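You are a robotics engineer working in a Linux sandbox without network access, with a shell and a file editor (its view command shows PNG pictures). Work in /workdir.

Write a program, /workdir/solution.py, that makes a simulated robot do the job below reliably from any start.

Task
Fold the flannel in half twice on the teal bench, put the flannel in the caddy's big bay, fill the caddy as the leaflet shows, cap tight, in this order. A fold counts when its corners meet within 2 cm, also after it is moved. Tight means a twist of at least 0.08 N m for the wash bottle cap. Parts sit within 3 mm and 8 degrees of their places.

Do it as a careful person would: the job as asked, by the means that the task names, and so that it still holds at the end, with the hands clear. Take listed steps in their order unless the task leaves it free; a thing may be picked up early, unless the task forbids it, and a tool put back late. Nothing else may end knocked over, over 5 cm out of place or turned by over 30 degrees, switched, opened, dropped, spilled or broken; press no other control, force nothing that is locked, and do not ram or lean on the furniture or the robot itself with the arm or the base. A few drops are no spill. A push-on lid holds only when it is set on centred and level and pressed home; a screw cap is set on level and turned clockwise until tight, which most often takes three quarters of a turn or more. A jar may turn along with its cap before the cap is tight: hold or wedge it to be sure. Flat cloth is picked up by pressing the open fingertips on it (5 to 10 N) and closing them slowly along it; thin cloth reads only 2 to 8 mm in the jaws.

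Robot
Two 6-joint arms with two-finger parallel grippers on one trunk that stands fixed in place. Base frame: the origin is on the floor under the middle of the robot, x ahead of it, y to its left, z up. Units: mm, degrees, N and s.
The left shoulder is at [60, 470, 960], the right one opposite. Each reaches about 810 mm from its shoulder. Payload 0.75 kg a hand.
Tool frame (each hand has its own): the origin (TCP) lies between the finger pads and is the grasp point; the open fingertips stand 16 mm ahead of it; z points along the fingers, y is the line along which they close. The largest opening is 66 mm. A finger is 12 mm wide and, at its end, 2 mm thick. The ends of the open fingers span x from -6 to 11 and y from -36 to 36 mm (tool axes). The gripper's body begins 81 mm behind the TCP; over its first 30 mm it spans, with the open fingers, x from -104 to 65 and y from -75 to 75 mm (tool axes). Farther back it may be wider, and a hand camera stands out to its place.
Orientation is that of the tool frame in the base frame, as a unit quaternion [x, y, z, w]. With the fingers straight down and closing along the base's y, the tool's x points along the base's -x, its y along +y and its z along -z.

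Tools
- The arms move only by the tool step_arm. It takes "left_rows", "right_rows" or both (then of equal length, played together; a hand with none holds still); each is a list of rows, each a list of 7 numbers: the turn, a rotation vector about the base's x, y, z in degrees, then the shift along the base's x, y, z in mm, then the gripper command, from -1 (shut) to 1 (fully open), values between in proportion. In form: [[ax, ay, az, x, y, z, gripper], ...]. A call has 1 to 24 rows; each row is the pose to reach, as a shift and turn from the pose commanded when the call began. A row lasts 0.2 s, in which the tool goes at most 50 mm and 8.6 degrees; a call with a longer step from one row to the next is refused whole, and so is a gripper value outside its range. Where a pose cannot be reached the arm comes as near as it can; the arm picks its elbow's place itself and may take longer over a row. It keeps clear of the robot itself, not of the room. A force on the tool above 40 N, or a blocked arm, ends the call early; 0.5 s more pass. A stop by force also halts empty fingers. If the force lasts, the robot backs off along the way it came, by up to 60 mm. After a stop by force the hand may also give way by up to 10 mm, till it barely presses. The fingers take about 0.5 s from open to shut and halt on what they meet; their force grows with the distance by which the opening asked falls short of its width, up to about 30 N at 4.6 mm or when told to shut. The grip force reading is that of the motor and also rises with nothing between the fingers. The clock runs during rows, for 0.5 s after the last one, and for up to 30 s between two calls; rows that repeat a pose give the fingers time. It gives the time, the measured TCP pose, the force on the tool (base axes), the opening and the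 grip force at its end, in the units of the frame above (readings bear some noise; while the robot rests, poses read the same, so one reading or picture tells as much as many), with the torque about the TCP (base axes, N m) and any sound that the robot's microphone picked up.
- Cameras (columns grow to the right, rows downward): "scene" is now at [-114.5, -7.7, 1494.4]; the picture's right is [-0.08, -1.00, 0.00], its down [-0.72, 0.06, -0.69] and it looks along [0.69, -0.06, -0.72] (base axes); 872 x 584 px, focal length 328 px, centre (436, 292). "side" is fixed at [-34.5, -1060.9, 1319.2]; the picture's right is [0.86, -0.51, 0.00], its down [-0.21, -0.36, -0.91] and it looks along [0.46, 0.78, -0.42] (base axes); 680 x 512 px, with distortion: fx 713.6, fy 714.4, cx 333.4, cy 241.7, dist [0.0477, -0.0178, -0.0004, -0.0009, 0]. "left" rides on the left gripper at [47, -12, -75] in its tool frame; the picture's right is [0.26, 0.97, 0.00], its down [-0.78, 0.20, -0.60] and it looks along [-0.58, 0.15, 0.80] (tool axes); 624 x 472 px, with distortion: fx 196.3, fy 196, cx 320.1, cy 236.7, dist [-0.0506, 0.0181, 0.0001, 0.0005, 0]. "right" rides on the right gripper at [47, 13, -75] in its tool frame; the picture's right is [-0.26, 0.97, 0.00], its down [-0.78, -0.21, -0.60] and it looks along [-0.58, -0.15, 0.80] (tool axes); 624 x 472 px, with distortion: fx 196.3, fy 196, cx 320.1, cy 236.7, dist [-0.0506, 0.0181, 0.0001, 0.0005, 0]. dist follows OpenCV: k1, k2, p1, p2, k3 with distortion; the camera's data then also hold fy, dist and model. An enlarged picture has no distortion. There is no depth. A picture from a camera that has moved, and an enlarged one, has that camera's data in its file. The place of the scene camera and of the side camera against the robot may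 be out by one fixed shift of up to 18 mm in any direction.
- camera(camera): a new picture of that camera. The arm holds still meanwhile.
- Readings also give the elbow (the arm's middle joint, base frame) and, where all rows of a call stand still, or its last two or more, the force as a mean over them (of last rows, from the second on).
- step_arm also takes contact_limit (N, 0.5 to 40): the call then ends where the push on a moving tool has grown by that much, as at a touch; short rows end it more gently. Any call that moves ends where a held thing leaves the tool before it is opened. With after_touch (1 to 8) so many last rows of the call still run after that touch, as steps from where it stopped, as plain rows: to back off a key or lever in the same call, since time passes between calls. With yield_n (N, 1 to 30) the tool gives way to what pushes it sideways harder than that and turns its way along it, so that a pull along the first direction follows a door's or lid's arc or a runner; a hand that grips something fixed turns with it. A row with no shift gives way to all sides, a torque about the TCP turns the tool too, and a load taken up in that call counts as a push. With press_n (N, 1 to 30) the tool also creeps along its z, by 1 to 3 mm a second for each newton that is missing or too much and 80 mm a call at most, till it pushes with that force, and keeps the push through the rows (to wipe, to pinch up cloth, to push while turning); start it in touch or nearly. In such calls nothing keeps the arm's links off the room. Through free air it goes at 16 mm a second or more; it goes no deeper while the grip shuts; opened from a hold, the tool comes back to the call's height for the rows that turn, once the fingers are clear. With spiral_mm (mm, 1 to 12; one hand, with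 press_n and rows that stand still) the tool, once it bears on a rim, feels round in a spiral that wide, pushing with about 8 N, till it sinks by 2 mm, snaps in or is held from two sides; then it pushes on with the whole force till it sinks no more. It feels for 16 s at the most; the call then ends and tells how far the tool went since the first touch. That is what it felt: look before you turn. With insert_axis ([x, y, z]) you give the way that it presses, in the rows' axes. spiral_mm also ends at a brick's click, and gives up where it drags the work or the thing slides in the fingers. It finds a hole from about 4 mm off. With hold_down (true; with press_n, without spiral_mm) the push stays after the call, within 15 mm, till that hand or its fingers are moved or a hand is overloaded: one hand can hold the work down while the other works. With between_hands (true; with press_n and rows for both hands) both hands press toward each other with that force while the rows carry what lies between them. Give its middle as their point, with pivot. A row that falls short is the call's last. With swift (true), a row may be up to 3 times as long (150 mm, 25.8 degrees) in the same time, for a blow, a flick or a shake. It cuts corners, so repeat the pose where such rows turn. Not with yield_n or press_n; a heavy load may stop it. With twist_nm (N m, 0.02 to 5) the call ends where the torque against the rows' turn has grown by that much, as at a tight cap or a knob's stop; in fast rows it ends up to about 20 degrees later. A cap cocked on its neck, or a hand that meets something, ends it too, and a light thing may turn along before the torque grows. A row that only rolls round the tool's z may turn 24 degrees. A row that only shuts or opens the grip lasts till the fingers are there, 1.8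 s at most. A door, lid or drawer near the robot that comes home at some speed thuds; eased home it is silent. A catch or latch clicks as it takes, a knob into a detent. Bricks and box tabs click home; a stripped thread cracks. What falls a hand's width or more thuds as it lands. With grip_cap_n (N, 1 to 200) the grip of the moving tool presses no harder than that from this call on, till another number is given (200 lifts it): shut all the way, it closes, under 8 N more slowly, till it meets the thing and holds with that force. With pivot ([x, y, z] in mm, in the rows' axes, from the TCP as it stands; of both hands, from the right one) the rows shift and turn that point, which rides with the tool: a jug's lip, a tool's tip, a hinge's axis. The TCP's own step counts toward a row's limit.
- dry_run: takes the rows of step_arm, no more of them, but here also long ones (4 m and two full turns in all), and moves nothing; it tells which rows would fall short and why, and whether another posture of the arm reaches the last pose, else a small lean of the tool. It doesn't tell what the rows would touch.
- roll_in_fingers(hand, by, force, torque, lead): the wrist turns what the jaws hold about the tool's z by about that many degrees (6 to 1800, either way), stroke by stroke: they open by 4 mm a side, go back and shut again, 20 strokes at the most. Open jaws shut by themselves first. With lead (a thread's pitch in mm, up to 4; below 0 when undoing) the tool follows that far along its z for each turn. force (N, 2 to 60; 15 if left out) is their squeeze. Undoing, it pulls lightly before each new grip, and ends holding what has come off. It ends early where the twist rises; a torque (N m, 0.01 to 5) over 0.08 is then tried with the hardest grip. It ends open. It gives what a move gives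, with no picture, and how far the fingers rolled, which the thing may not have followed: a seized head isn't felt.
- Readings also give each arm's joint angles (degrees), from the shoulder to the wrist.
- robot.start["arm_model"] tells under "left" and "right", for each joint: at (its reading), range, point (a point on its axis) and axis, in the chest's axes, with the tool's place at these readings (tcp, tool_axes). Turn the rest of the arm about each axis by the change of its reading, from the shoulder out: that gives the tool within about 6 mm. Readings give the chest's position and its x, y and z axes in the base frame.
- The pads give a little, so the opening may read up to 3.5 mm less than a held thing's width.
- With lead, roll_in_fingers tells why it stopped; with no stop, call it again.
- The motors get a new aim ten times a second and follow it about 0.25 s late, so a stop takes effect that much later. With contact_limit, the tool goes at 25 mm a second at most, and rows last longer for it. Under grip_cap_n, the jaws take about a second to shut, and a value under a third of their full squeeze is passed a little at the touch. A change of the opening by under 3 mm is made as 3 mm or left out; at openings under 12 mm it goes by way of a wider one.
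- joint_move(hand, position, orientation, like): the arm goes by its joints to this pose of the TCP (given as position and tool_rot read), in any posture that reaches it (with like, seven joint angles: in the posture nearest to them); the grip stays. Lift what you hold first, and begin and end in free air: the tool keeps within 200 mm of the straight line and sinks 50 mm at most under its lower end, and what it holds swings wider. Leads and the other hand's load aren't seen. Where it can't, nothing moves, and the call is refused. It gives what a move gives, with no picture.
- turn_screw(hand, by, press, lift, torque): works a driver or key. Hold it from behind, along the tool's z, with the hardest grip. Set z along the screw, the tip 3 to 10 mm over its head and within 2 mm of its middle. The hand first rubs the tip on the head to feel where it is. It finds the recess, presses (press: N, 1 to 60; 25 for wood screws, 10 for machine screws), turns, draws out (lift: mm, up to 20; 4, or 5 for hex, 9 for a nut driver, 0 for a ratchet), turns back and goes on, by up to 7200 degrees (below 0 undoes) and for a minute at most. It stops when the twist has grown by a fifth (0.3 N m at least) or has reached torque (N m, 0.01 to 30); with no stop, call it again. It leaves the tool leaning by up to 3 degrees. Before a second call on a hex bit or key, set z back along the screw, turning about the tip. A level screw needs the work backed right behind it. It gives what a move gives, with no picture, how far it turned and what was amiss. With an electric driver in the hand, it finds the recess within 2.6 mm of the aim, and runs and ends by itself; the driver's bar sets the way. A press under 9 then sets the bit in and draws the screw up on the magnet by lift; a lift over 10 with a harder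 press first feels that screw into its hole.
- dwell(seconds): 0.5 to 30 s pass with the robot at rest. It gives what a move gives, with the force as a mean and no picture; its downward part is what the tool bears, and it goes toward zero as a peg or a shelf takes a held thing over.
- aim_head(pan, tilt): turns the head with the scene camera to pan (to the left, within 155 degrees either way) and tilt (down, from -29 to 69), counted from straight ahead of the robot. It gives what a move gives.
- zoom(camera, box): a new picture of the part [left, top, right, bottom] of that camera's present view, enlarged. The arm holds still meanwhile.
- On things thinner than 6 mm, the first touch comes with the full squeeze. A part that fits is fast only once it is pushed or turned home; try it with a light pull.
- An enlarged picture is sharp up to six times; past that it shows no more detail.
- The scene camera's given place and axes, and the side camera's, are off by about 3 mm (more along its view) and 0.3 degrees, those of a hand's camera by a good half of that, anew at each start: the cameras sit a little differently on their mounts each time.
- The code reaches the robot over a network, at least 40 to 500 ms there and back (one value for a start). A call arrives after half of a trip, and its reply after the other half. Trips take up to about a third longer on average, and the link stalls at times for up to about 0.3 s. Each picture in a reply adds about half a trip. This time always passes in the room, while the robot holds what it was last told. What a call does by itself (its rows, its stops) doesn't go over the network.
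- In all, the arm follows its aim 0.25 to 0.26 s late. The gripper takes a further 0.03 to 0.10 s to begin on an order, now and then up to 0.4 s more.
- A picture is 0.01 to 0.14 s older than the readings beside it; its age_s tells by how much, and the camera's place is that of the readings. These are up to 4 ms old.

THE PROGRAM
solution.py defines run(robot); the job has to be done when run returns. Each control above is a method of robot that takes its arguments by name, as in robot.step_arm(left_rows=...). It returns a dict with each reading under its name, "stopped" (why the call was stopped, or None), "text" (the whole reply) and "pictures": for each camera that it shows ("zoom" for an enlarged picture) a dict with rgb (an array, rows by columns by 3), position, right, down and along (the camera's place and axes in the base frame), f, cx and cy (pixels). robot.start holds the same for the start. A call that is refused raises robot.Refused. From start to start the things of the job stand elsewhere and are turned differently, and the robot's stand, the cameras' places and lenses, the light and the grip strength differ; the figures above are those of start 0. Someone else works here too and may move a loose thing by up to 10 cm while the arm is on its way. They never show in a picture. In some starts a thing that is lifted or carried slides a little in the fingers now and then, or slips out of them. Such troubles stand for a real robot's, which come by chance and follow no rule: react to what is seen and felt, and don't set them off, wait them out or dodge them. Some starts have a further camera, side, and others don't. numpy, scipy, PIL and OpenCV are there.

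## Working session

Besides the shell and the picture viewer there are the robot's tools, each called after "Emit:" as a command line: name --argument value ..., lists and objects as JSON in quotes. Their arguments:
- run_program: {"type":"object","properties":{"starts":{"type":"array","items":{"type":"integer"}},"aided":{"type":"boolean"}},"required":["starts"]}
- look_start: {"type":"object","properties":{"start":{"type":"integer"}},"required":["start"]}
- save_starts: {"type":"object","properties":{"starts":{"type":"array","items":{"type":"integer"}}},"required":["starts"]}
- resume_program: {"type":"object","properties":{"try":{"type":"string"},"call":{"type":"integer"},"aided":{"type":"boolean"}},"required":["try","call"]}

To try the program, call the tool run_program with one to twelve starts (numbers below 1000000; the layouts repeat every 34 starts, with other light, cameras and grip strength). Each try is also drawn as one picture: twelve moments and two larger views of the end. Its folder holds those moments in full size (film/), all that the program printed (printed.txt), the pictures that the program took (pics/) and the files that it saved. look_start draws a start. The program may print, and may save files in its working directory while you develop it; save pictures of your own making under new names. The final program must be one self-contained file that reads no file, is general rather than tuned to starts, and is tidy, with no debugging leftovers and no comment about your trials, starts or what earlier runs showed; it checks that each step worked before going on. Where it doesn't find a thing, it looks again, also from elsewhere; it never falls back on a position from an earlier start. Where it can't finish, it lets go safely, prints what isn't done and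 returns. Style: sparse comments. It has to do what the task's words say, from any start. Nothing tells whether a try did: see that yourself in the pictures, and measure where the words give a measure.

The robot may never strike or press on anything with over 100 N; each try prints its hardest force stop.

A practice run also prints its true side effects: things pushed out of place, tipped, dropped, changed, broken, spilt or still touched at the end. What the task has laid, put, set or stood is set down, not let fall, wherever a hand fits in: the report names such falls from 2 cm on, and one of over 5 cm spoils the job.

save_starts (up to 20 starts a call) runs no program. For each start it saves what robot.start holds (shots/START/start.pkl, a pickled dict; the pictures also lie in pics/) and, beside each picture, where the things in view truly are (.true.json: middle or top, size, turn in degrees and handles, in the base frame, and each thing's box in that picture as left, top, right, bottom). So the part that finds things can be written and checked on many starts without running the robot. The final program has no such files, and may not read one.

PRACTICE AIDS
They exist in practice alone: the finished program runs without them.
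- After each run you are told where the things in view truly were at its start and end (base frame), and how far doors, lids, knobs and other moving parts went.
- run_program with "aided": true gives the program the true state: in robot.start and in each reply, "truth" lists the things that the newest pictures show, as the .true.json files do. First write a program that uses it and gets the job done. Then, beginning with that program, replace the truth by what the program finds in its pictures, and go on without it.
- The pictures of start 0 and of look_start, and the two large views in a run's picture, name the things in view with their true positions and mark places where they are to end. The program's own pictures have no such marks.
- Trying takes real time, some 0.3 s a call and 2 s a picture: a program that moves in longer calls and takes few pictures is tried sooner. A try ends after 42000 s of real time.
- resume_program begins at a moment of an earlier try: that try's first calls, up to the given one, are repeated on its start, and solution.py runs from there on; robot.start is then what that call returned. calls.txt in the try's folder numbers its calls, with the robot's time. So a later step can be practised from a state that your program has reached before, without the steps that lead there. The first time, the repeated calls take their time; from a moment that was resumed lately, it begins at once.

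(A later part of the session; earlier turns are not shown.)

View /workdir/tmp/a.png

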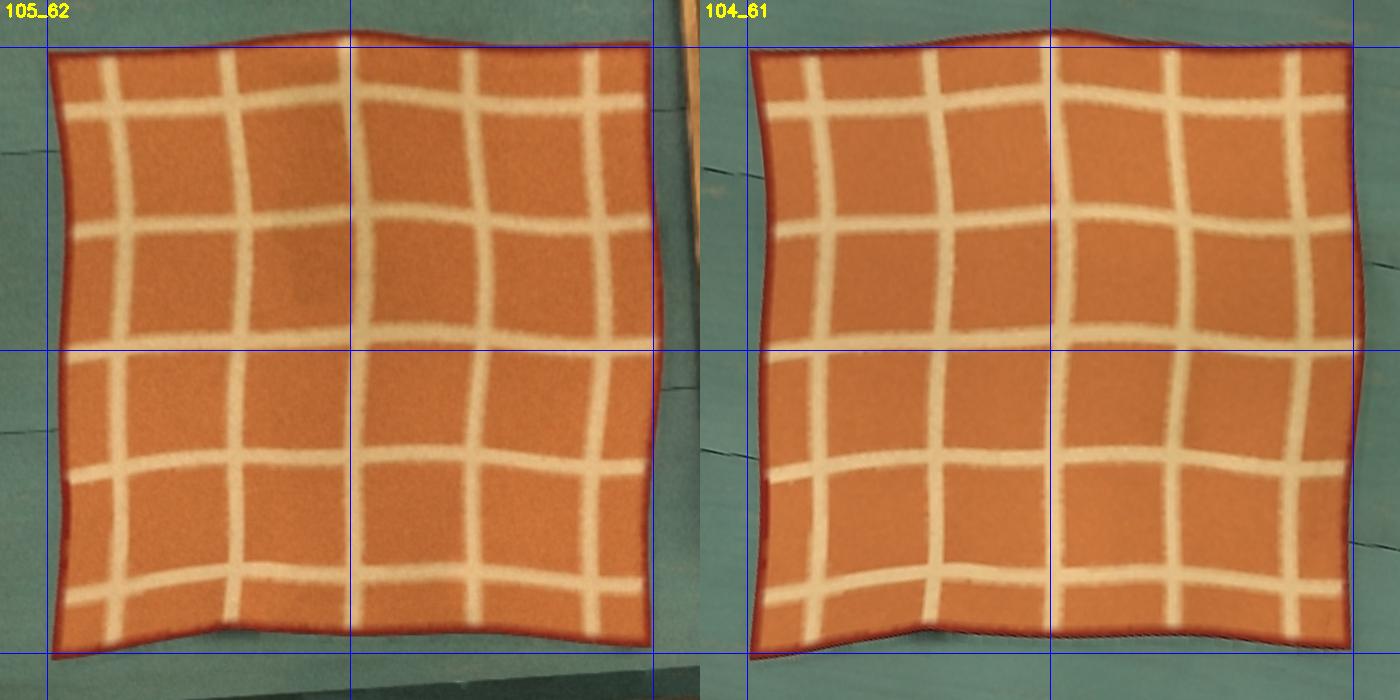

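```bash
cd /workdir && ls && wc -l src/*.py && cat src/q_fold.py
```

```text
build.py
dev
exp
mont.py
pics
runs
shots
show.py
solution.py
src
start0
tmp
tools_m.py
   242 src/a_geom.py
   330 src/b_arm.py
   224 src/c_fit.py
   196 src/d_shapes.py
    82 src/e_room.py
   110 src/f_flannel.py
   111 src/m_bench.py
   426 src/p_parts.py
   452 src/q_fold.py
    31 src/y_job.py
     3 src/z_main.py
  2207 total
# ---------------------------------------------------------------- folding

TURNED_OVER = pose(R=np.diag([-1.0, 1.0, -1.0]))
TURNED_ROUND = pose(R=np.diag([-1.0, -1.0, 1.0]))
# For so many layers: the jaws' opening, how far in from the left and right they pinch, their forward tilt, their push.
PINCHES = {1: (36, (26, 26), 1, 5), 2: (48, (16, 26), 3, 7)}
# For the left and right end of the edge that is laid: how far it will unroll from the hand; its aim, ahead and to the
# left of the corner below (the inner layers come to stand out); what a miss weighs.
LAYS = {1: ((50, 43), [(-1, -1, 0), (3, -1, 0)], [(1, 1), (1, 0)]),
        2: ((31, 31), [(0, 0, 0), (-4, 0, 0)], [(0.2, 0.2), (1, 1)])}


def tip_pose(arm, p, yaw=0.0, width=0.0, lean=10.0, dip=0.0):
    """The hand turned to the other one, jaws along yaw, its nearer fingertip at p (z from the bench).
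    It leans further, and then tips forward, as far as its reach demands."""
    side = np.sign(arm.shoulder[1])
    for total in np.arange(lean, 85):
        over = min(total, max(lean, 35))
        R = rot(np.cross(toward(yaw), UP) * (dip + total - over) * DEG) @ hand_pose(p, yaw - 90 * side, over)[:3, :3]
        T = pose(p + UP * (BENCH + 6 * np.sin(over * DEG)), R) @ pose((-4, side * width / 2, -TIP))
        if arm.stretch(T) < -8:
            break
    return T


def level_pose(arm, p, facing, lean=0.0):
    """The middle between the fingertips at p (z from the bench), leaning toward facing, and more if the reach demands."""
    for lean in np.arange(lean, 60, 0.5):
        T = hand_pose(p + UP * (BENCH + 6 * np.sin(lean * DEG)), facing, lean) @ pose((-4, 0, -TIP))
        if arm.stretch(T) < -10:
            break
    return T


def above(p, height):
    return np.asarray(p) * (1, 1, 0) + height * UP


class Folding(Parts):
    """Folds the flannel with both hands, always from its near edge to its far one, in a lane beside the caddy."""

    def __init__(self, robot):
        super().__init__(robot)
        self.pattern = self.hold = None

    @property
    def lane(self):
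        """The near edge before a fold, the far edge after it, and the right edge."""
        x, y = self.caddy[:2, 3]
        return max(292, x - 155), min(max(450, x - 10), 410 - 1.1 * y), y + 143

    def flannel(self):
        """With the hands out of the way: a view of the flannel on the bench, and its outline."""
        self.park_both()
        low, high = self.caddy[:3, 3] + vec(-240, 60, 0), self.caddy[:3, 3] + vec(260, 700, 0)
        view = self.scene(box_corners(low, high))
        view.hide(apply(self.caddy, box_corners((-165, -103, 0), (165, 103, RIM))), 2)
        view.hide(apply(self.leaflet, PAGE * (1, 1, 0.94) + 18 * UP), 0)
        points = flannel_points(view, low, high, 2)
        if len(points) < 8000:
            raise Trouble("the flannel was not found")
        outline = Outline(points if len(points) > 70000 else flannel_points(view, low, high, 5))
        note('outline', outline.corners[:, :2].round().tolist(), 2 * outline.half[:2], outline.yaw); cloth_note(self, view, 'flannel', seen=outline.corners)  #dev
        return view, outline

    # Hands on the cloth

    def poses(self, points, yaw=0.0, share=25.0, **shape):
        """Poses for the hands at these points. Close together they lean apart, the right one by share at least."""
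        poses = {arm: tip_pose(arm, p, yaw, **shape) for arm, p in points.items()}
        if len(points) == 2 and norm(points[self.left] - points[self.right]) < 200:
            poses[self.right] = tip_pose(self.right, points[self.right], yaw, lean=share, **shape)
            lean = np.degrees(np.arcsin(poses[self.right][:3, 2] @ toward(yaw + 90)))
            poses[self.left] = tip_pose(self.left, points[self.left], yaw, lean=max(64 - lean, 20), **shape)
        return poses

    def move(self, stops, speed, yaw=0.0, trim=False, arms=None, **shape):
        poses = [self.poses(points, yaw, **shape) for points in stops]
        go({arm: [P[arm] for P in poses] for arm in arms or stops[0]}, speed=speed, width=shape.get("width"), trim=trim)

    def hover(self, points, yaw=0.0, **shape):
        for arm, T in self.poses(points, yaw, **shape).items():
            self.travel(T, arm=arm, width=shape.get("width", 0))

    def press(self, arms, drop, force, tries=5):
        """Lowers the hands by drop and presses down with about this force, until they are raised again."""
        free = {arm: np.clip(arm.value("wrist_force")[2], 1.5, 6) for arm in arms}
        more = dict.fromkeys(arms, force)
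        for lower in [drop] + [0] * (tries - 1):
            for arm in more:
                arm.push += more[arm]
            if lower:
                go({arm: [shifted(arm.aim, -UP * lower)] for arm in more}, speed=30)
            else:
                play({arm: ([arm.holding(arm.goal)], arm.grip) for arm in more})
            short = {arm: force + free[arm] - arm.value("wrist_force")[2] for arm in more}
            note('  press', [(a.side, '%.1f push %.1f f %.1f' % (tip_height(a), a.push, force - short[a]), a.value('wrist_force')[:2]) for a in more])  #dev
            more = {arm: max(min(short[arm], force), (580 / norm((arm.aim[:3, 3] - arm.shoulder)[:2])) ** 2)
                    for arm in more if short[arm] > force / 5}
            if not more:
                break

    def tow(self, arm, spot, shift):
        """Pulls the flannel along by a spot near its leading edge, under the shut fingertips."""
        T = hand_pose(above(spot, BENCH + 2), heading(shift), 20) @ pose((-4, 0, -TIP))
        self.travel(shifted(T, 40 * UP), arm=arm, width=0)
        arm.go(shifted(T, 10 * UP), speed=80)
        self.press([arm], 10, 8)
        arm.go(shifted(arm.aim, shift), speed=40)
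        note('  towed', shift, arm.value('wrist_force'), tip_height(arm))  #dev
        arm.go(shifted(arm.aim, 50 * UP), speed=80)

    def slide(self, outline, end, spots):
        """Drags the folded flannel to this pose under the shut fingertips, set on these spots of it.
        Where the leaflet leaves too little room, the hands draw it back, or draw it up into a wave."""
        def least(T):
            return apply(T, SQUARE * outline.half).min(0) * vec(1, 1, 0)

        change = gap(end, outline.T)
        bound = np.minimum(least(outline.T), least(end))
        path = [nudged(outline.T, change * s) for s in np.linspace(0, 1, int(norm(change * vec(1, 1, 0, 0, 0, 190)) / 25) + 2)]
        path = [shifted(T, np.maximum(bound - least(T), 0)) for T in path]

        def at(T, height):
            rim = apply(T, lattice(-outline.half, outline.half * (1, 1, 0), 10))
            local = apply(inv(self.leaflet), rim) * (1 / self.leaflet[0, 0], 1, 0)
            over = max(np.minimum(local[:, 0] + 8, 1.5 * (255 - local[:, 1])).max(), 0) * (T is not path[0])
            points = {arm: above(apply(T, spot), height) for arm, spot in spots.items()}
            return {arm: p - toward(0) * np.clip(p[0] - 304, 0, over) for arm, p in points.items()}

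        self.hover(at(path[0], 40))
        self.move([at(path[0], 12)], 80)
        self.press(spots, 11, 5)
        self.move([at(T, 1) for T in path[1:]], 70)
        note('  slid', [(a.side, a.value('wrist_force')) for a in spots])  #dev
        self.move([at(path[-1], 50)], 80)

    def corner(self, arm, guess, ahead, inward, layers, inset=14, within=30):
        view = arm.look(widened(guess[None], 35 + max(within, 30)))
        view.hide(apply(self.caddy, box_corners((-165, -103, 0), (165, 103, RIM))), 6)
        seen = corner_in(view, guess, ahead, inward, 1.5 * layers, inset, within)
        note('  corner', arm.side, seen if seen is None else (seen[:2], (seen - guess)[:2])); keep_view(view, what='corner', guess=guess, seen=seen)  #dev
        return seen

    def gather(self, arms):
        """Shuts the pressing fingers slowly. Returns False if a stop cut that short."""
        try:
            set_widths(arms, 0, int(arms[0].width / 13) + 1)
        except Stopped:
            return False
        return True

    def pinch(self, outline, layers):
        """Pinches up the near edge, with all its layers, by its two corners.
        Returns False if it is no longer where the outline has it."""
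        (width, insets, dip, force), yaw = PINCHES[layers], outline.yaw
        ahead, inward = toward(yaw), {self.left: toward(yaw - 90), self.right: toward(yaw + 90)}
        corners, inset, missing = dict(zip(self.hands, outline.corners)), dict(zip(self.hands, insets)), self.hands

        def at(height, forward=0.0):
            return {arm: above(corners[arm] + inset[arm] * inward[arm] + (forward - 5.5) * ahead, height) for arm in self.hands}

        def left_behind(arm):
            seen = self.corner(arm, corners[arm], ahead, inward[arm], layers)
            return seen is not None and (seen - corners[arm]) @ (ahead + inward[arm]) < 20

        self.hover(at(40), yaw, width=width, dip=dip)
        for attempt in range(6):
            for arm in missing:
                seen = self.corner(arm, corners[arm], ahead, inward[arm], layers, inset[arm])
                if not attempt and (seen is None or norm(seen - corners[arm]) > 16):
                    return False
                corners[arm] = corners[arm] if seen is None else seen
            self.move([at(7 + layers)], 60, yaw, True, missing, width=width, dip=dip)
            self.press(missing, 7 + layers, force + min(attempt, 3))
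            note('  tips', [(a.side, apply(a.T, (4, -np.sign(a.shoulder[1]) * width / 2, TIP)) - at(BENCH)[a]) for a in missing])  #dev
            if self.gather(missing):
                note('  shut', self.left.width, self.right.width)  #dev
                self.move([at(35, width / 2 + 8)], 60, yaw)
                missing = [arm for arm in self.hands if arm.width < 1.1 * min(layers, 2) or layers > 1 and left_behind(arm)]
                note('  pinched', self.left.width, self.right.width, [a.side for a in missing])  #dev
                if not missing:
                    self.hold = norm(corners[self.left] - corners[self.right]) / 2 - vec(*insets)
                    return True
                self.move([at(4 + 2 * layers, width / 2 + 8)], 50, yaw)
            set_widths(missing, width, 2)
            self.move([at(40)], 60, yaw, False, missing, width=width, dip=dip)
        raise Trouble("the flannel could not be pinched up")

    def apart(self, middle, yaw=0.0, lifts=(0, 0)):
        return {arm: middle + toward(yaw + 90) * out + UP * lift for arm, out, lift in zip(self.hands, self.hold * (1, -1), lifts)}

    def far_corners(self, marks, doubts, layers):
        """Corrects the marks of the far corners that lie on the bench, each by no more than its doubt, which then shrinks."""
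        for k, (arm, way) in enumerate(zip(self.hands, (-90, 90))):
            seen = self.corner(arm, marks[k], toward(180), toward(way), layers, within=doubts[k])
            if seen is not None:
                marks[k], doubts[k] = (marks[k] + seen) / 2 if doubts[k] < 10 else seen, 8

    def draw_back(self, outline, layers, corners):
        """Draws the held flannel into the lane. Returns the marks of its far corners, and their doubts."""
        _, far, edge = self.lane
        track, cramp, lifts = edge + outline.half[1] - 3, max(450 - far, 0), np.zeros(2)
        for _ in range(2):
            self.move([self.apart(vec(far - back + cramp, track, height + cramp), lifts=lifts)
                       for back, height in ((190, 85), (232, 100))], 90)
            self.move([self.apart(vec(far - 130, track, 92))], 80)
            marks, doubts = above(corners + (far - HALF, track, 0), BENCH), [55, 55]
            self.far_corners(marks, doubts, layers)
            lifts = np.clip(marks[:, 0] - far, 0, 35)
            if lifts.max() < 12:
                break
        return marks, doubts

    def laid_ends(self, marks, layers, turned, patch, ends):
        """Where the ends of the held edge will lie once it unrolls: roughly by the crease, then finely by the pattern."""
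        middle, frame = marks.mean(0), flat_pose(*marks.mean(0)[:2], heading(marks[0] - marks[1]) - 90)
        view = self.scene(widened(np.r_[marks, marks - (HALF + 10, 0, 0)], 30))
        local = apply(inv(frame), flannel_points(view, middle - (220, 170, 0), middle + (0, 170, 0), 7))
        crease = np.median([local[np.abs(local[:, 1] - y) < 6, 0].min(initial=0) for y in (-40, 0, 40)])
        if not -190 < crease < -100:
            raise Stopped("the flannel did not follow the hands")
        guess = laid_on(ends, marks + UP * 5 * layers + frame[:3, 0] * (2 * crease + 288), turned) @ turned
        T, score = self.pattern.find(view, guess, *patch)
        note('  crease', crease, score, gap(T, guess)[:2]); cloth_note(self, view, 'over', marks=marks, ends=apply(T, ends), lines=apply(T, self.pattern.patch(*patch)))  #dev
        return apply(T if score > 0.45 else guess, ends)

    def fold(self, outline, layers, turned, patch, ends):
        """Lays the held edge on the far one, and anew while it misses. turned: the pose of the pattern on the turned
        part if all were exact; patch: the bounds of a piece that will lie flat; ends: the two ends of the held edge."""
        (bites, spare, weights), low = map(np.array, LAYS[layers]), 7 + 4 * layers
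        marks, doubts = self.draw_back(outline, layers, apply(turned, ends))
        yaw = heading(marks[0] - marks[1]) - 90
        ahead, points = toward(yaw), self.apart(above((marks + spare).mean(0), low), yaw)
        points = {arm: points[arm] - ahead * bite for arm, bite in zip(self.hands, bites)}

        def arc(*stops):
            return [{arm: above(p - ahead * back, height) for arm, p in points.items()} for back, height in stops]

        for left in (4, 3, 2, 1, 0):
            self.move(arc((45, 80), (17, 52), (4, 28), (0, low)), 70, yaw)
            self.far_corners(marks, doubts, layers)
            at = self.laid_ends(marks, layers, turned, patch, ends)
            hinge, misses = at.mean(0) - ahead * HALF, (marks + spare - at)[:, :2] * weights
            ways = (np.stack([np.tile(ahead, (2, 1)), np.cross(UP, at - hinge)], -1)[:, :2] * weights[..., None]).reshape(4, 2)
            slip, turn = np.linalg.lstsq(ways, misses.ravel(), rcond=None)[0]
            note('  over', (marks + spare - at)[:, :2].round(1).tolist(), slip, turn / DEG)  #dev
            if not left or np.abs(ways @ (slip, turn)).max() < (2.8 if left > 1 else 4):
                break
            self.move(arc((25, 50), (70, 88)), 80, yaw)
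            points = {arm: p + ahead * slip * 1.15 + np.cross(UP, p - hinge) * turn * 0.8 for arm, p in points.items()}
        checkpoint(self, 'over%d' % layers)  #dev
        self.unroll(points, at, yaw, 3 + 3 * layers)
        cloth_note(self, self.scene(widened(marks, 30)), 'unrolled')  #dev

    def unroll(self, points, ends, yaw, height):
        """Opens the jaws forward from where the nearer fingers are, so that the edge unrolls, and strokes it out to its ends."""
        widths, ahead = vec(12, 22, 34, 50), toward(yaw)
        poses = [self.poses(points, yaw, width=width) for width in widths]
        play({arm: (arm.commands([P[arm] for P in poses]), arm.grip_for(widths)) for arm in self.hands})
        points = {arm: above(points[arm] + ahead * ((end - points[arm]) @ ahead - 8), height) for arm, end in zip(self.hands, ends)}
        self.move([points], 50, yaw, width=44, dip=8)
        self.press(self.hands, 5, 4, 2)
        self.move([{arm: above(p, 35) for arm, p in points.items()}], 80, yaw, width=44, dip=8)

    def first_fold(self, outline):
        """Tows the open flannel if its near corners are cramped or far to reach, or else folds it."""
        lack = max(self.left.error[6] + 265, self.caddy[0, 3] - 195) - outline.corners[:2, 0].min()
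        beyond = min(norm((outline.corners[1] - self.right.shoulder)[:2]) - 625, outline.corners[1:3, 1].min() - self.caddy[1, 3] - 125)
        if lack > 0:
            self.tow(self.left, apply(outline.T, (125, np.clip(12 * outline.yaw, -50, 110), 0)), toward(0) * (lack + 12))
        elif beyond > 18:
            self.tow(self.left, apply(outline.T, (-30, -130, 0)), toward(-90) * beyond)
        elif self.pinch(outline, 1):
            self.fold(outline, 1, TURNED_OVER, ((-85, -200), (-15, 200)), self.pattern.corners[:2])
            checkpoint(self, 'fold1')  #dev

    def second_fold(self, outline):
        """Turns the halved flannel lengthwise into the lane, with its crease to the left, or else folds it again."""
        near, _, edge = self.lane
        crosswise = outline.half[0] < outline.half[1]
        if crosswise or abs(outline.yaw) > 15 or norm(outline.corners[:2].mean(0)[:2] - (near, edge + HALF / 2)) > 35:
            spots = apply(flat_pose(0, 0, 90 * crosswise, 0), [(110, 52, 0), (-130, -55, 0)])
            self.slide(outline, flat_pose(near + HALF, edge + HALF / 2, -4 - 90 * crosswise), dict(zip(self.hands, spots)))
            checkpoint(self, 'turned')  #dev
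        elif self.pinch(outline, 2):
            turned = flat_pose(0, HALF / 2, -90, 0) @ TURNED_OVER @ TURNED_ROUND
            self.fold(outline, 2, turned, ((15, -85), (200, -15)), np.array([self.pattern.middles[1], self.pattern.corners[2]]))
            checkpoint(self, 'fold2')  #dev

    def fold_twice(self):
        """Looks at the flannel before each step, and goes by the size that it has."""
        for _ in range(14):
            view, outline = self.flannel()
            try:
                if outline.measures(HALF, HALF, 28):
                    return
                if outline.measures(2 * HALF + 8, 2 * HALF + 8, 22):
                    outline.complete()
                    self.pattern = self.pattern or Pattern(view, outline)
                    self.first_fold(outline)
                elif self.pattern and outline.measures(HALF, 2 * HALF, 32):
                    self.second_fold(outline)
                else:
                    raise Trouble("the flannel does not lie flat and square")
            except Stopped:
                self.let_be()
        raise Trouble("the flannel could not be taken by its corners")

    # Into the bay

    @property
    def bay(self):
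        return self.caddy @ pose(above(BAY, 0))

    def packet(self):
        """With the hands out of the way: the outline of the folded flannel, in the bay or beside it,
        and by how many quarter turns its loose corners, where the red hems meet, come to lie at the far left."""
        self.park_both()
        low, high = self.bay[:3, 3] + vec(-300, -115, 0), self.bay[:3, 3] + vec(135, 450, 0)
        view = self.scene(box_corners(low, high))
        points = flannel_points(view, low, high, 12, 0.65)
        if len(points) < 8000:
            raise Trouble("the flannel was not found")
        outline, red = Outline(points), view.pick(redness(view), view.project(points + 12 * UP))
        view.hide(np.r_[points[::40], points[::40] + 30 * UP], 8)
        self.follow_caddy(view)
        hems = apply(inv(outline.T), points[red >= np.percentile(red, 95)]).mean(0)
        note('packet', apply(inv(self.bay), outline.corners)[:, :2].round().tolist(), 2 * outline.half[:2], outline.yaw, heading(hems)); cloth_note(self, view, 'packet', seen=outline.corners)  #dev
        return outline, round(wrap(45 - heading(hems)) / 90)

    def draw_in(self, start, end, lean=0.0):
        """Drags the packet within the bay under the right fingertips, which press on it at start."""
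        arm, shares = self.right, np.linspace(0, 1, int(norm(end - start) / 30) + 2)[1:]
        arm.go(*(level_pose(arm, above(start + (end - start) * s, 11), 78, lean * (1 - s)) for s in shares), speed=50)
        arm.go(shifted(arm.aim, 45 * UP), speed=60)

    def shift_in_bay(self, spot, shift):
        """Drags the packet by a spot of it; both in the bay's frame."""
        arm, (start, end) = self.right, apply(self.bay, [spot, spot + shift])
        self.travel(level_pose(arm, above(start, 60), 78), width=30)
        arm.go(level_pose(arm, above(start, 25), 78), speed=80, trim=True)
        self.press([arm], 14, 6)
        self.draw_in(start, end)

    def pat(self, outline, floor):
        """Pats down the loose corners, which curl up."""
        corner = outline.corners[3] - 14 * toward(outline.yaw + 90)
        arm = min(self.hands, key=lambda arm: norm(corner - arm.shoulder))
        for back in range(12, 40, 2):
            spot = corner - back * toward(outline.yaw)
            high, near, low = (level_pose(arm, above(spot, floor + height), arm.bearing(spot), 15) for height in (48, 28, 2))
            if tilt_of(low) > 134:
                break
        note('  pat', arm.side, back, 180 - tilt_of(low))  #dev
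        self.travel(high, arm=arm, width=0)
        arm.go(near, speed=60, trim=True)
        self.press([arm], 26, 4, 2)
        cloth_note(self, self.scene(widened(outline.corners, 60)), 'patted')  #dev
        arm.go(high, speed=60)

    def knock_up(self, outline):
        """Knocks the packet's loose edges into line against the bay's left wall."""
        middle, edge = apply(inv(self.bay), outline.T[:3, 3])[0], apply(inv(self.bay), outline.corners[3])[1]
        self.shift_in_bay(vec(middle + 22, edge - 75, 0), vec(-5 - middle, 108 - edge, 0))
        self.pat(self.packet()[0], BAY[2])

    def beside_bay(self):
        """Where the packet waits to cross the wall: nearer to the robot if the reach demands it."""
        for x in range(-4, -45, -4):
            if max(norm((apply(self.bay, (x + dx, y, 0)) - arm.shoulder)[:2])
                   for arm, dx, y in ((self.left, 40, 130), (self.right, 0, 155))) < 715:
                break
        return self.bay @ pose((x, 221, 0))

    def cross_wall(self, outline):
        """The left hand presses the corners together and pushes, while the right one lifts the crease over the wall.
        Then the right one strokes back the top layer, which has run ahead, presses on all layers and draws them in."""
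        left, right = self.hands
        ahead, inward = toward(outline.yaw), toward(outline.yaw + 90)
        pin, crease = outline.corners[3] - 36 * ahead - 26 * inward, outline.corners[1:3].mean(0) + 12 * inward
        way = self.bay[:3, 1] * (131 - apply(inv(self.bay), pin)[1])
        pin = pin - ahead * np.clip(1.4 * (norm((pin + way - left.shoulder)[:2]) - 718), 0, 40)
        facings = {left: left.bearing(pin + way) - 10, right: right.bearing(crease) + 10}

        def at(arm, p, height):
            return level_pose(arm, above(p, height), facings[arm], 38 if arm is left else 30)

        self.travel(at(left, pin, 50), arm=left, width=30)
        self.travel(at(right, crease, 50), arm=right, width=42)
        go({left: [at(left, pin, 16)], right: [at(right, crease, 15)]}, speed=60, trim=True)
        self.press(self.hands, 13, 6, 3)
        if not self.gather([right]):
            return
        right.go(at(right, crease + 8 * inward, 30), at(right, crease + 20 * inward, 52), speed=50)
        note('  crease', right.width)  #dev
        if right.width < 1.2:
            return
        go({left: [at(left, pin + way * s, 3) for s in (0.55, 1)],
            right: [at(right, crease + way * s + slack * inward, height) for s, slack, height in ((0.55, 20, 52), (1, 12, 30))]}, speed=50)
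        right.set_width(42, 3)
        start = apply(self.bay, (apply(inv(self.bay), crease)[0] + 12, 79, 0))
        landing = [level_pose(right, above(start - back * self.bay[:3, 1], height), 78, 37) for back, height in ((27, 45), (27, 34), (0, 14))]
        right.go(shifted(right.aim, 22 * UP), speed=60)
        go({left: [at(left, pin + way + 17 * inward, 3)], right: landing[:1]}, speed=50)
        checkpoint(self, 'draped')  #dev
        right.go(landing[1], speed=50, trim=True)
        right.go(landing[2], speed=30)
        self.press([right], 3, 6, 3)
        cloth_note(self, self.scene(widened(outline.corners, 90)), 'pressed')  #dev
        left.go(shifted(left.aim, 50 * UP), speed=60)
        self.draw_in(start, apply(self.bay, (12, -58, 0)), 37)

    def stow(self):
        """Turns the packet's crease toward the caddy, and brings the packet over the wall into the bay."""
        patted = knocked = False
        for _ in range(14):
            (outline, quarters), beside = self.packet(), self.beside_bay()
            local, miss = apply(inv(self.bay), outline.points), gap(outline.T, beside)
            middle, inside = local.mean(0), (np.abs(local[:, :2]) < (92, 100)).mean(0).min() > 0.995
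            if inside and (knocked or quarters):
                checkpoint(self, 'stowed')  #dev
                return
            with suppress(Stopped):
                if inside:
                    checkpoint(self, 'inside')  #dev
                    knocked = True
                    self.knock_up(outline)
                elif np.percentile(local[:, 1], 20) < 45:
                    self.shift_in_bay(np.minimum(middle, (90, 40, 0)), -middle)
                elif quarters:
                    spot = 62 * toward(30 if quarters > 0 else 100)
                    end = flat_pose(*outline.T[:2, 3], np.copysign(90, quarters))
                    self.slide(outline, end, {self.left: spot, self.right: -spot})
                elif not patted:
                    patted = True
                    self.pat(outline, 0)
                elif np.abs(miss / vec(15, 10, 1, 1, 1, 8 * DEG)).max() > 1:
                    self.slide(outline, beside, {self.left: vec(30, 50, 0), self.right: vec(-45, -45, 0)})
                else:
                    checkpoint(self, 'beside')  #dev
                    self.cross_wall(outline)
            self.let_be()
        raise Trouble("the flannel could not be brought into the bay")

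    def let_be(self):
        """Opens the hands that pinch the flannel, close over it, and raises them."""
        for arm in self.hands:
            if arm.width < 20 and arm.aim[2, 3] < BENCH + 130:
                arm.go(shifted(arm.aim, UP * min(BENCH + 42 - arm.aim[2, 3], 0)), speed=50)
                arm.set_width(46, 2)
            self.rise(arm, 80)
```

```bash
cd /workdir && cat exp/m1.py && cat exp/m5.py && cat src/y_job.py src/z_main.py
```

```text
def middle_pinch(job, outline, width, force, insets, arms=None):
    yaw, c = outline.yaw, outline.corners
    ahead = toward(yaw)
    mids = {job.left: (c[0] + c[3]) / 2 + insets[0] * toward(yaw - 90), job.right: (c[1] + c[2]) / 2 + insets[1] * toward(yaw + 90)}
    mids = {a: mids[a] for a in arms or job.hands}
    at = lambda h: {arm: above(m - ahead * width / 2, h) for arm, m in mids.items()}
    job.hover(at(40), yaw, width=width)
    job.move([at(10)], 60, yaw, True, width=width)
    job.press(list(mids), 10, force)
    note('tips', [(a.side, apply(a.T, (4, 0, TIP)) - above(mids[a], BENCH), 180 - tilt_of(a.T), np.degrees(np.arcsin(a.T[2, 1]))) for a in mids])
    ok = job.gather(list(mids))
    note('shut', ok, job.left.width, job.right.width)
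    return mids

def experiment(job):
    view, outline = job.flannel()
    x, y = job.caddy[:2, 3]
    end = flat_pose(x - 50, y + 103 + 25 + HALF, -3)
    spots = {job.left: vec(-60, 120, 0), job.right: vec(-60, -125, 0)}
    path = [nudged(outline.T, gap(end, outline.T) * s) for s in np.linspace(0, 1, 5)]
    at = lambda T, h: {arm: above(apply(T, s), h) for arm, s in spots.items()}
    job.hover(at(path[0], 40)); job.move([at(path[0], 12)], 80); job.press(spots, 11, 5)
    job.move([at(T, 1) for T in path[1:]], 60); job.move([at(path[-1], 50)], 80)
    view, outline = job.flannel()
    checkpoint(job, 'placed')
    mids = middle_pinch(job, outline, 40, 6, (30, 30))
    yaw = outline.yaw
    look = lambda what: cloth_note(job, job.scene(widened(outline.corners, 60)), what)
    look('pinched')
    job.move([{a: above(m, h) for a, m in mids.items()} for h in (60, 160)], 80, yaw)
    look('lifted')
    at = lambda dx, h: {a: above(m + toward(0) * dx, h) for a, m in mids.items()}
    job.move([at(90, 155)], 80, yaw, dip=20)
    job.move([at(70, 120), at(20, 90), at(-40, 45)], 70, yaw, dip=30)
    look('half')
    job.move([at(-80, 8)], 70, yaw, dip=35)
    look('laid')
    set_widths(job.hands, 20, 2)
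    job.move([at(-110, 20), at(-110, 60)], 60, yaw, dip=35, width=20)
    job.flannel()
    checkpoint(job, 'fold1')
WIDTH, FORCE = 52, 10
def line_near(view, guess, ahead, within):
    """Where the cream line that runs across ahead passes near guess; None if none shows."""
    steps = np.arange(-within - 8, within + 8.1, 0.5)
    pixels = view.project(guess + steps[:, None, None] * ahead + np.arange(-12, 13)[:, None] * np.cross(UP, ahead))
    red = np.ma.masked_array(view.pick(redness(view), pixels), ~view.sees(pixels, 1))
    profile = np.ma.median(np.ma.masked_less(red, 0.1), 1)
    dips = ndimage.gaussian_filter1d((np.ma.median(profile) - profile).filled(0), 4) * (np.abs(steps) <= within)
    near = (dips > dips.max() / 2) & (np.abs(steps - steps[dips.argmax()]) < 8)
    note('   line', dips.max(), near.sum() / 2, steps[near].mean() if near.any() else None, profile.count() / len(steps))
    return guess + ahead * steps[near].mean() if dips.max() > 0.12 else None

def layers(job, view, what):
    keep_view(view, what=what)
    A, D, C, B = np.array(true_thing(job.robot, 'flannel')[0]['own_corners'])
    note('  LAYERS', what, 'bottom %.0f top %.0f' % (norm(A - D), norm(B - C)), 'A-B', A - B, 'D-C', D - C, 'top', true_thing(job.robot, 'flannel')[0]['top_z'] - BENCH, 'w', job.left.width, job.right.width, job.left.value('wrist_force')[2], job.right.value('wrist_force')[2])

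def experiment(job):
    view, outline = job.flannel()
    L, R = job.hands
    yaw, c = outline.yaw, outline.corners
    ahead = toward(yaw)
    local = apply(inv(outline.T), outline.points)
    across = local[np.abs(local[:, 0]) < 22, 1]
    mids = {L: apply(outline.T, (0, across.max() - 26, 3)), R: apply(outline.T, (0, across.min() + 24, 3))}
    mids = {a: line_near(view, m, ahead, 25) for a, m in mids.items()}
    width = WIDTH
    look = lambda what: cloth_note(job, job.scene(widened(outline.corners, 40)), what)
    at = lambda h: {arm: above(m - ahead * width / 2, h) for arm, m in mids.items()}
    job.hover(at(30), yaw, width=width)
    job.move([at(14)], 40, yaw, True, width=width)
    for a in job.hands:
        v = a.look(widened(mids[a][None], 40)); m = line_near(v, mids[a], ahead, 14); keep_view(v, what='line', seen=m)
        mids[a] = m
    job.move([at(10)], 40, yaw, True, width=width)
    job.press(job.hands, 9, FORCE)
    note('tips', [(a.side, apply(a.T, (4, 0, TIP)) - above(mids[a], BENCH)) for a in mids])
    for w in (31, 'up', 0):
        if w == 'up':
            for a in job.hands: a.push = 0.0
            go({a: [shifted(a.aim, 8 * UP)] for a in job.hands}, speed=30)
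            note('tips', [(a.side, apply(a.T, (4, 0, TIP)) - above(mids[a], BENCH), tip_height(a)) for a in mids])
        else:
            set_widths(job.hands, w, 5)
        layers(job, job.scene(widened(np.array(list(mids.values())), 60)), 'pinched')
    job.move([{a: above(m, h) for a, m in mids.items()} for h in (60, 160)], 80, yaw)
    job.mids, job.yaw = [mids[a] for a in job.hands], yaw
    checkpoint(job, 'lifted')
    look('lifted')
    at = lambda dx, h: {a: above(m + toward(0) * dx, h) for a, m in mids.items()}
    job.move([at(115, 155)], 80, yaw, dip=15)
    look('lifted')
    job.move([at(100, 143), at(45, 118)], 90, yaw, dip=15)
    look('half')
    job.move([at(-10, 70)], 70, yaw, dip=20)
    look('half')
    job.move([at(-65, 12)], 70, yaw, dip=25)
    look('half')
    set_widths(job.hands, 20, 2)
    job.move([at(-75, 25), at(-60, 70)], 60, yaw, dip=15, width=20)
    job.flannel()
    checkpoint(job, 'fold2')
# ---------------------------------------------------------------- the job

class Job(Folding):
    def steps(self):
        return [("make out the bench", self.get_ready), ("fold the flannel twice", self.fold_twice),
                ("put it in the big bay", self.stow), ("fill the caddy", self.fill), ("screw the cap on tight", self.cap_bottle)]

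    def attempt(self, step):
        """Runs a step. Returns what kept it from working, if anything did."""
        try:
            step()
        except (Trouble, self.robot.Refused, ValueError, np.linalg.LinAlgError) as trouble:
            note('TROUBLE', traceback.format_exc())  #dev
            return trouble
        return None

    def do(self, steps):
        for k, (_, step) in enumerate(steps):
            for _ in range(3):
                trouble = self.attempt(step)
                if not trouble:
                    break
                self.stand_back()
            else:
                print(f"Not done: {'; '.join(name for name, _ in steps[k:])} ({trouble})")
                return
        self.stand_back()

    def stand_back(self):
        for step in (self.unload, self.let_be, self.park_both):
            self.attempt(step)
def run(robot):
    job = Job(robot)
    job.do(job.steps())
```

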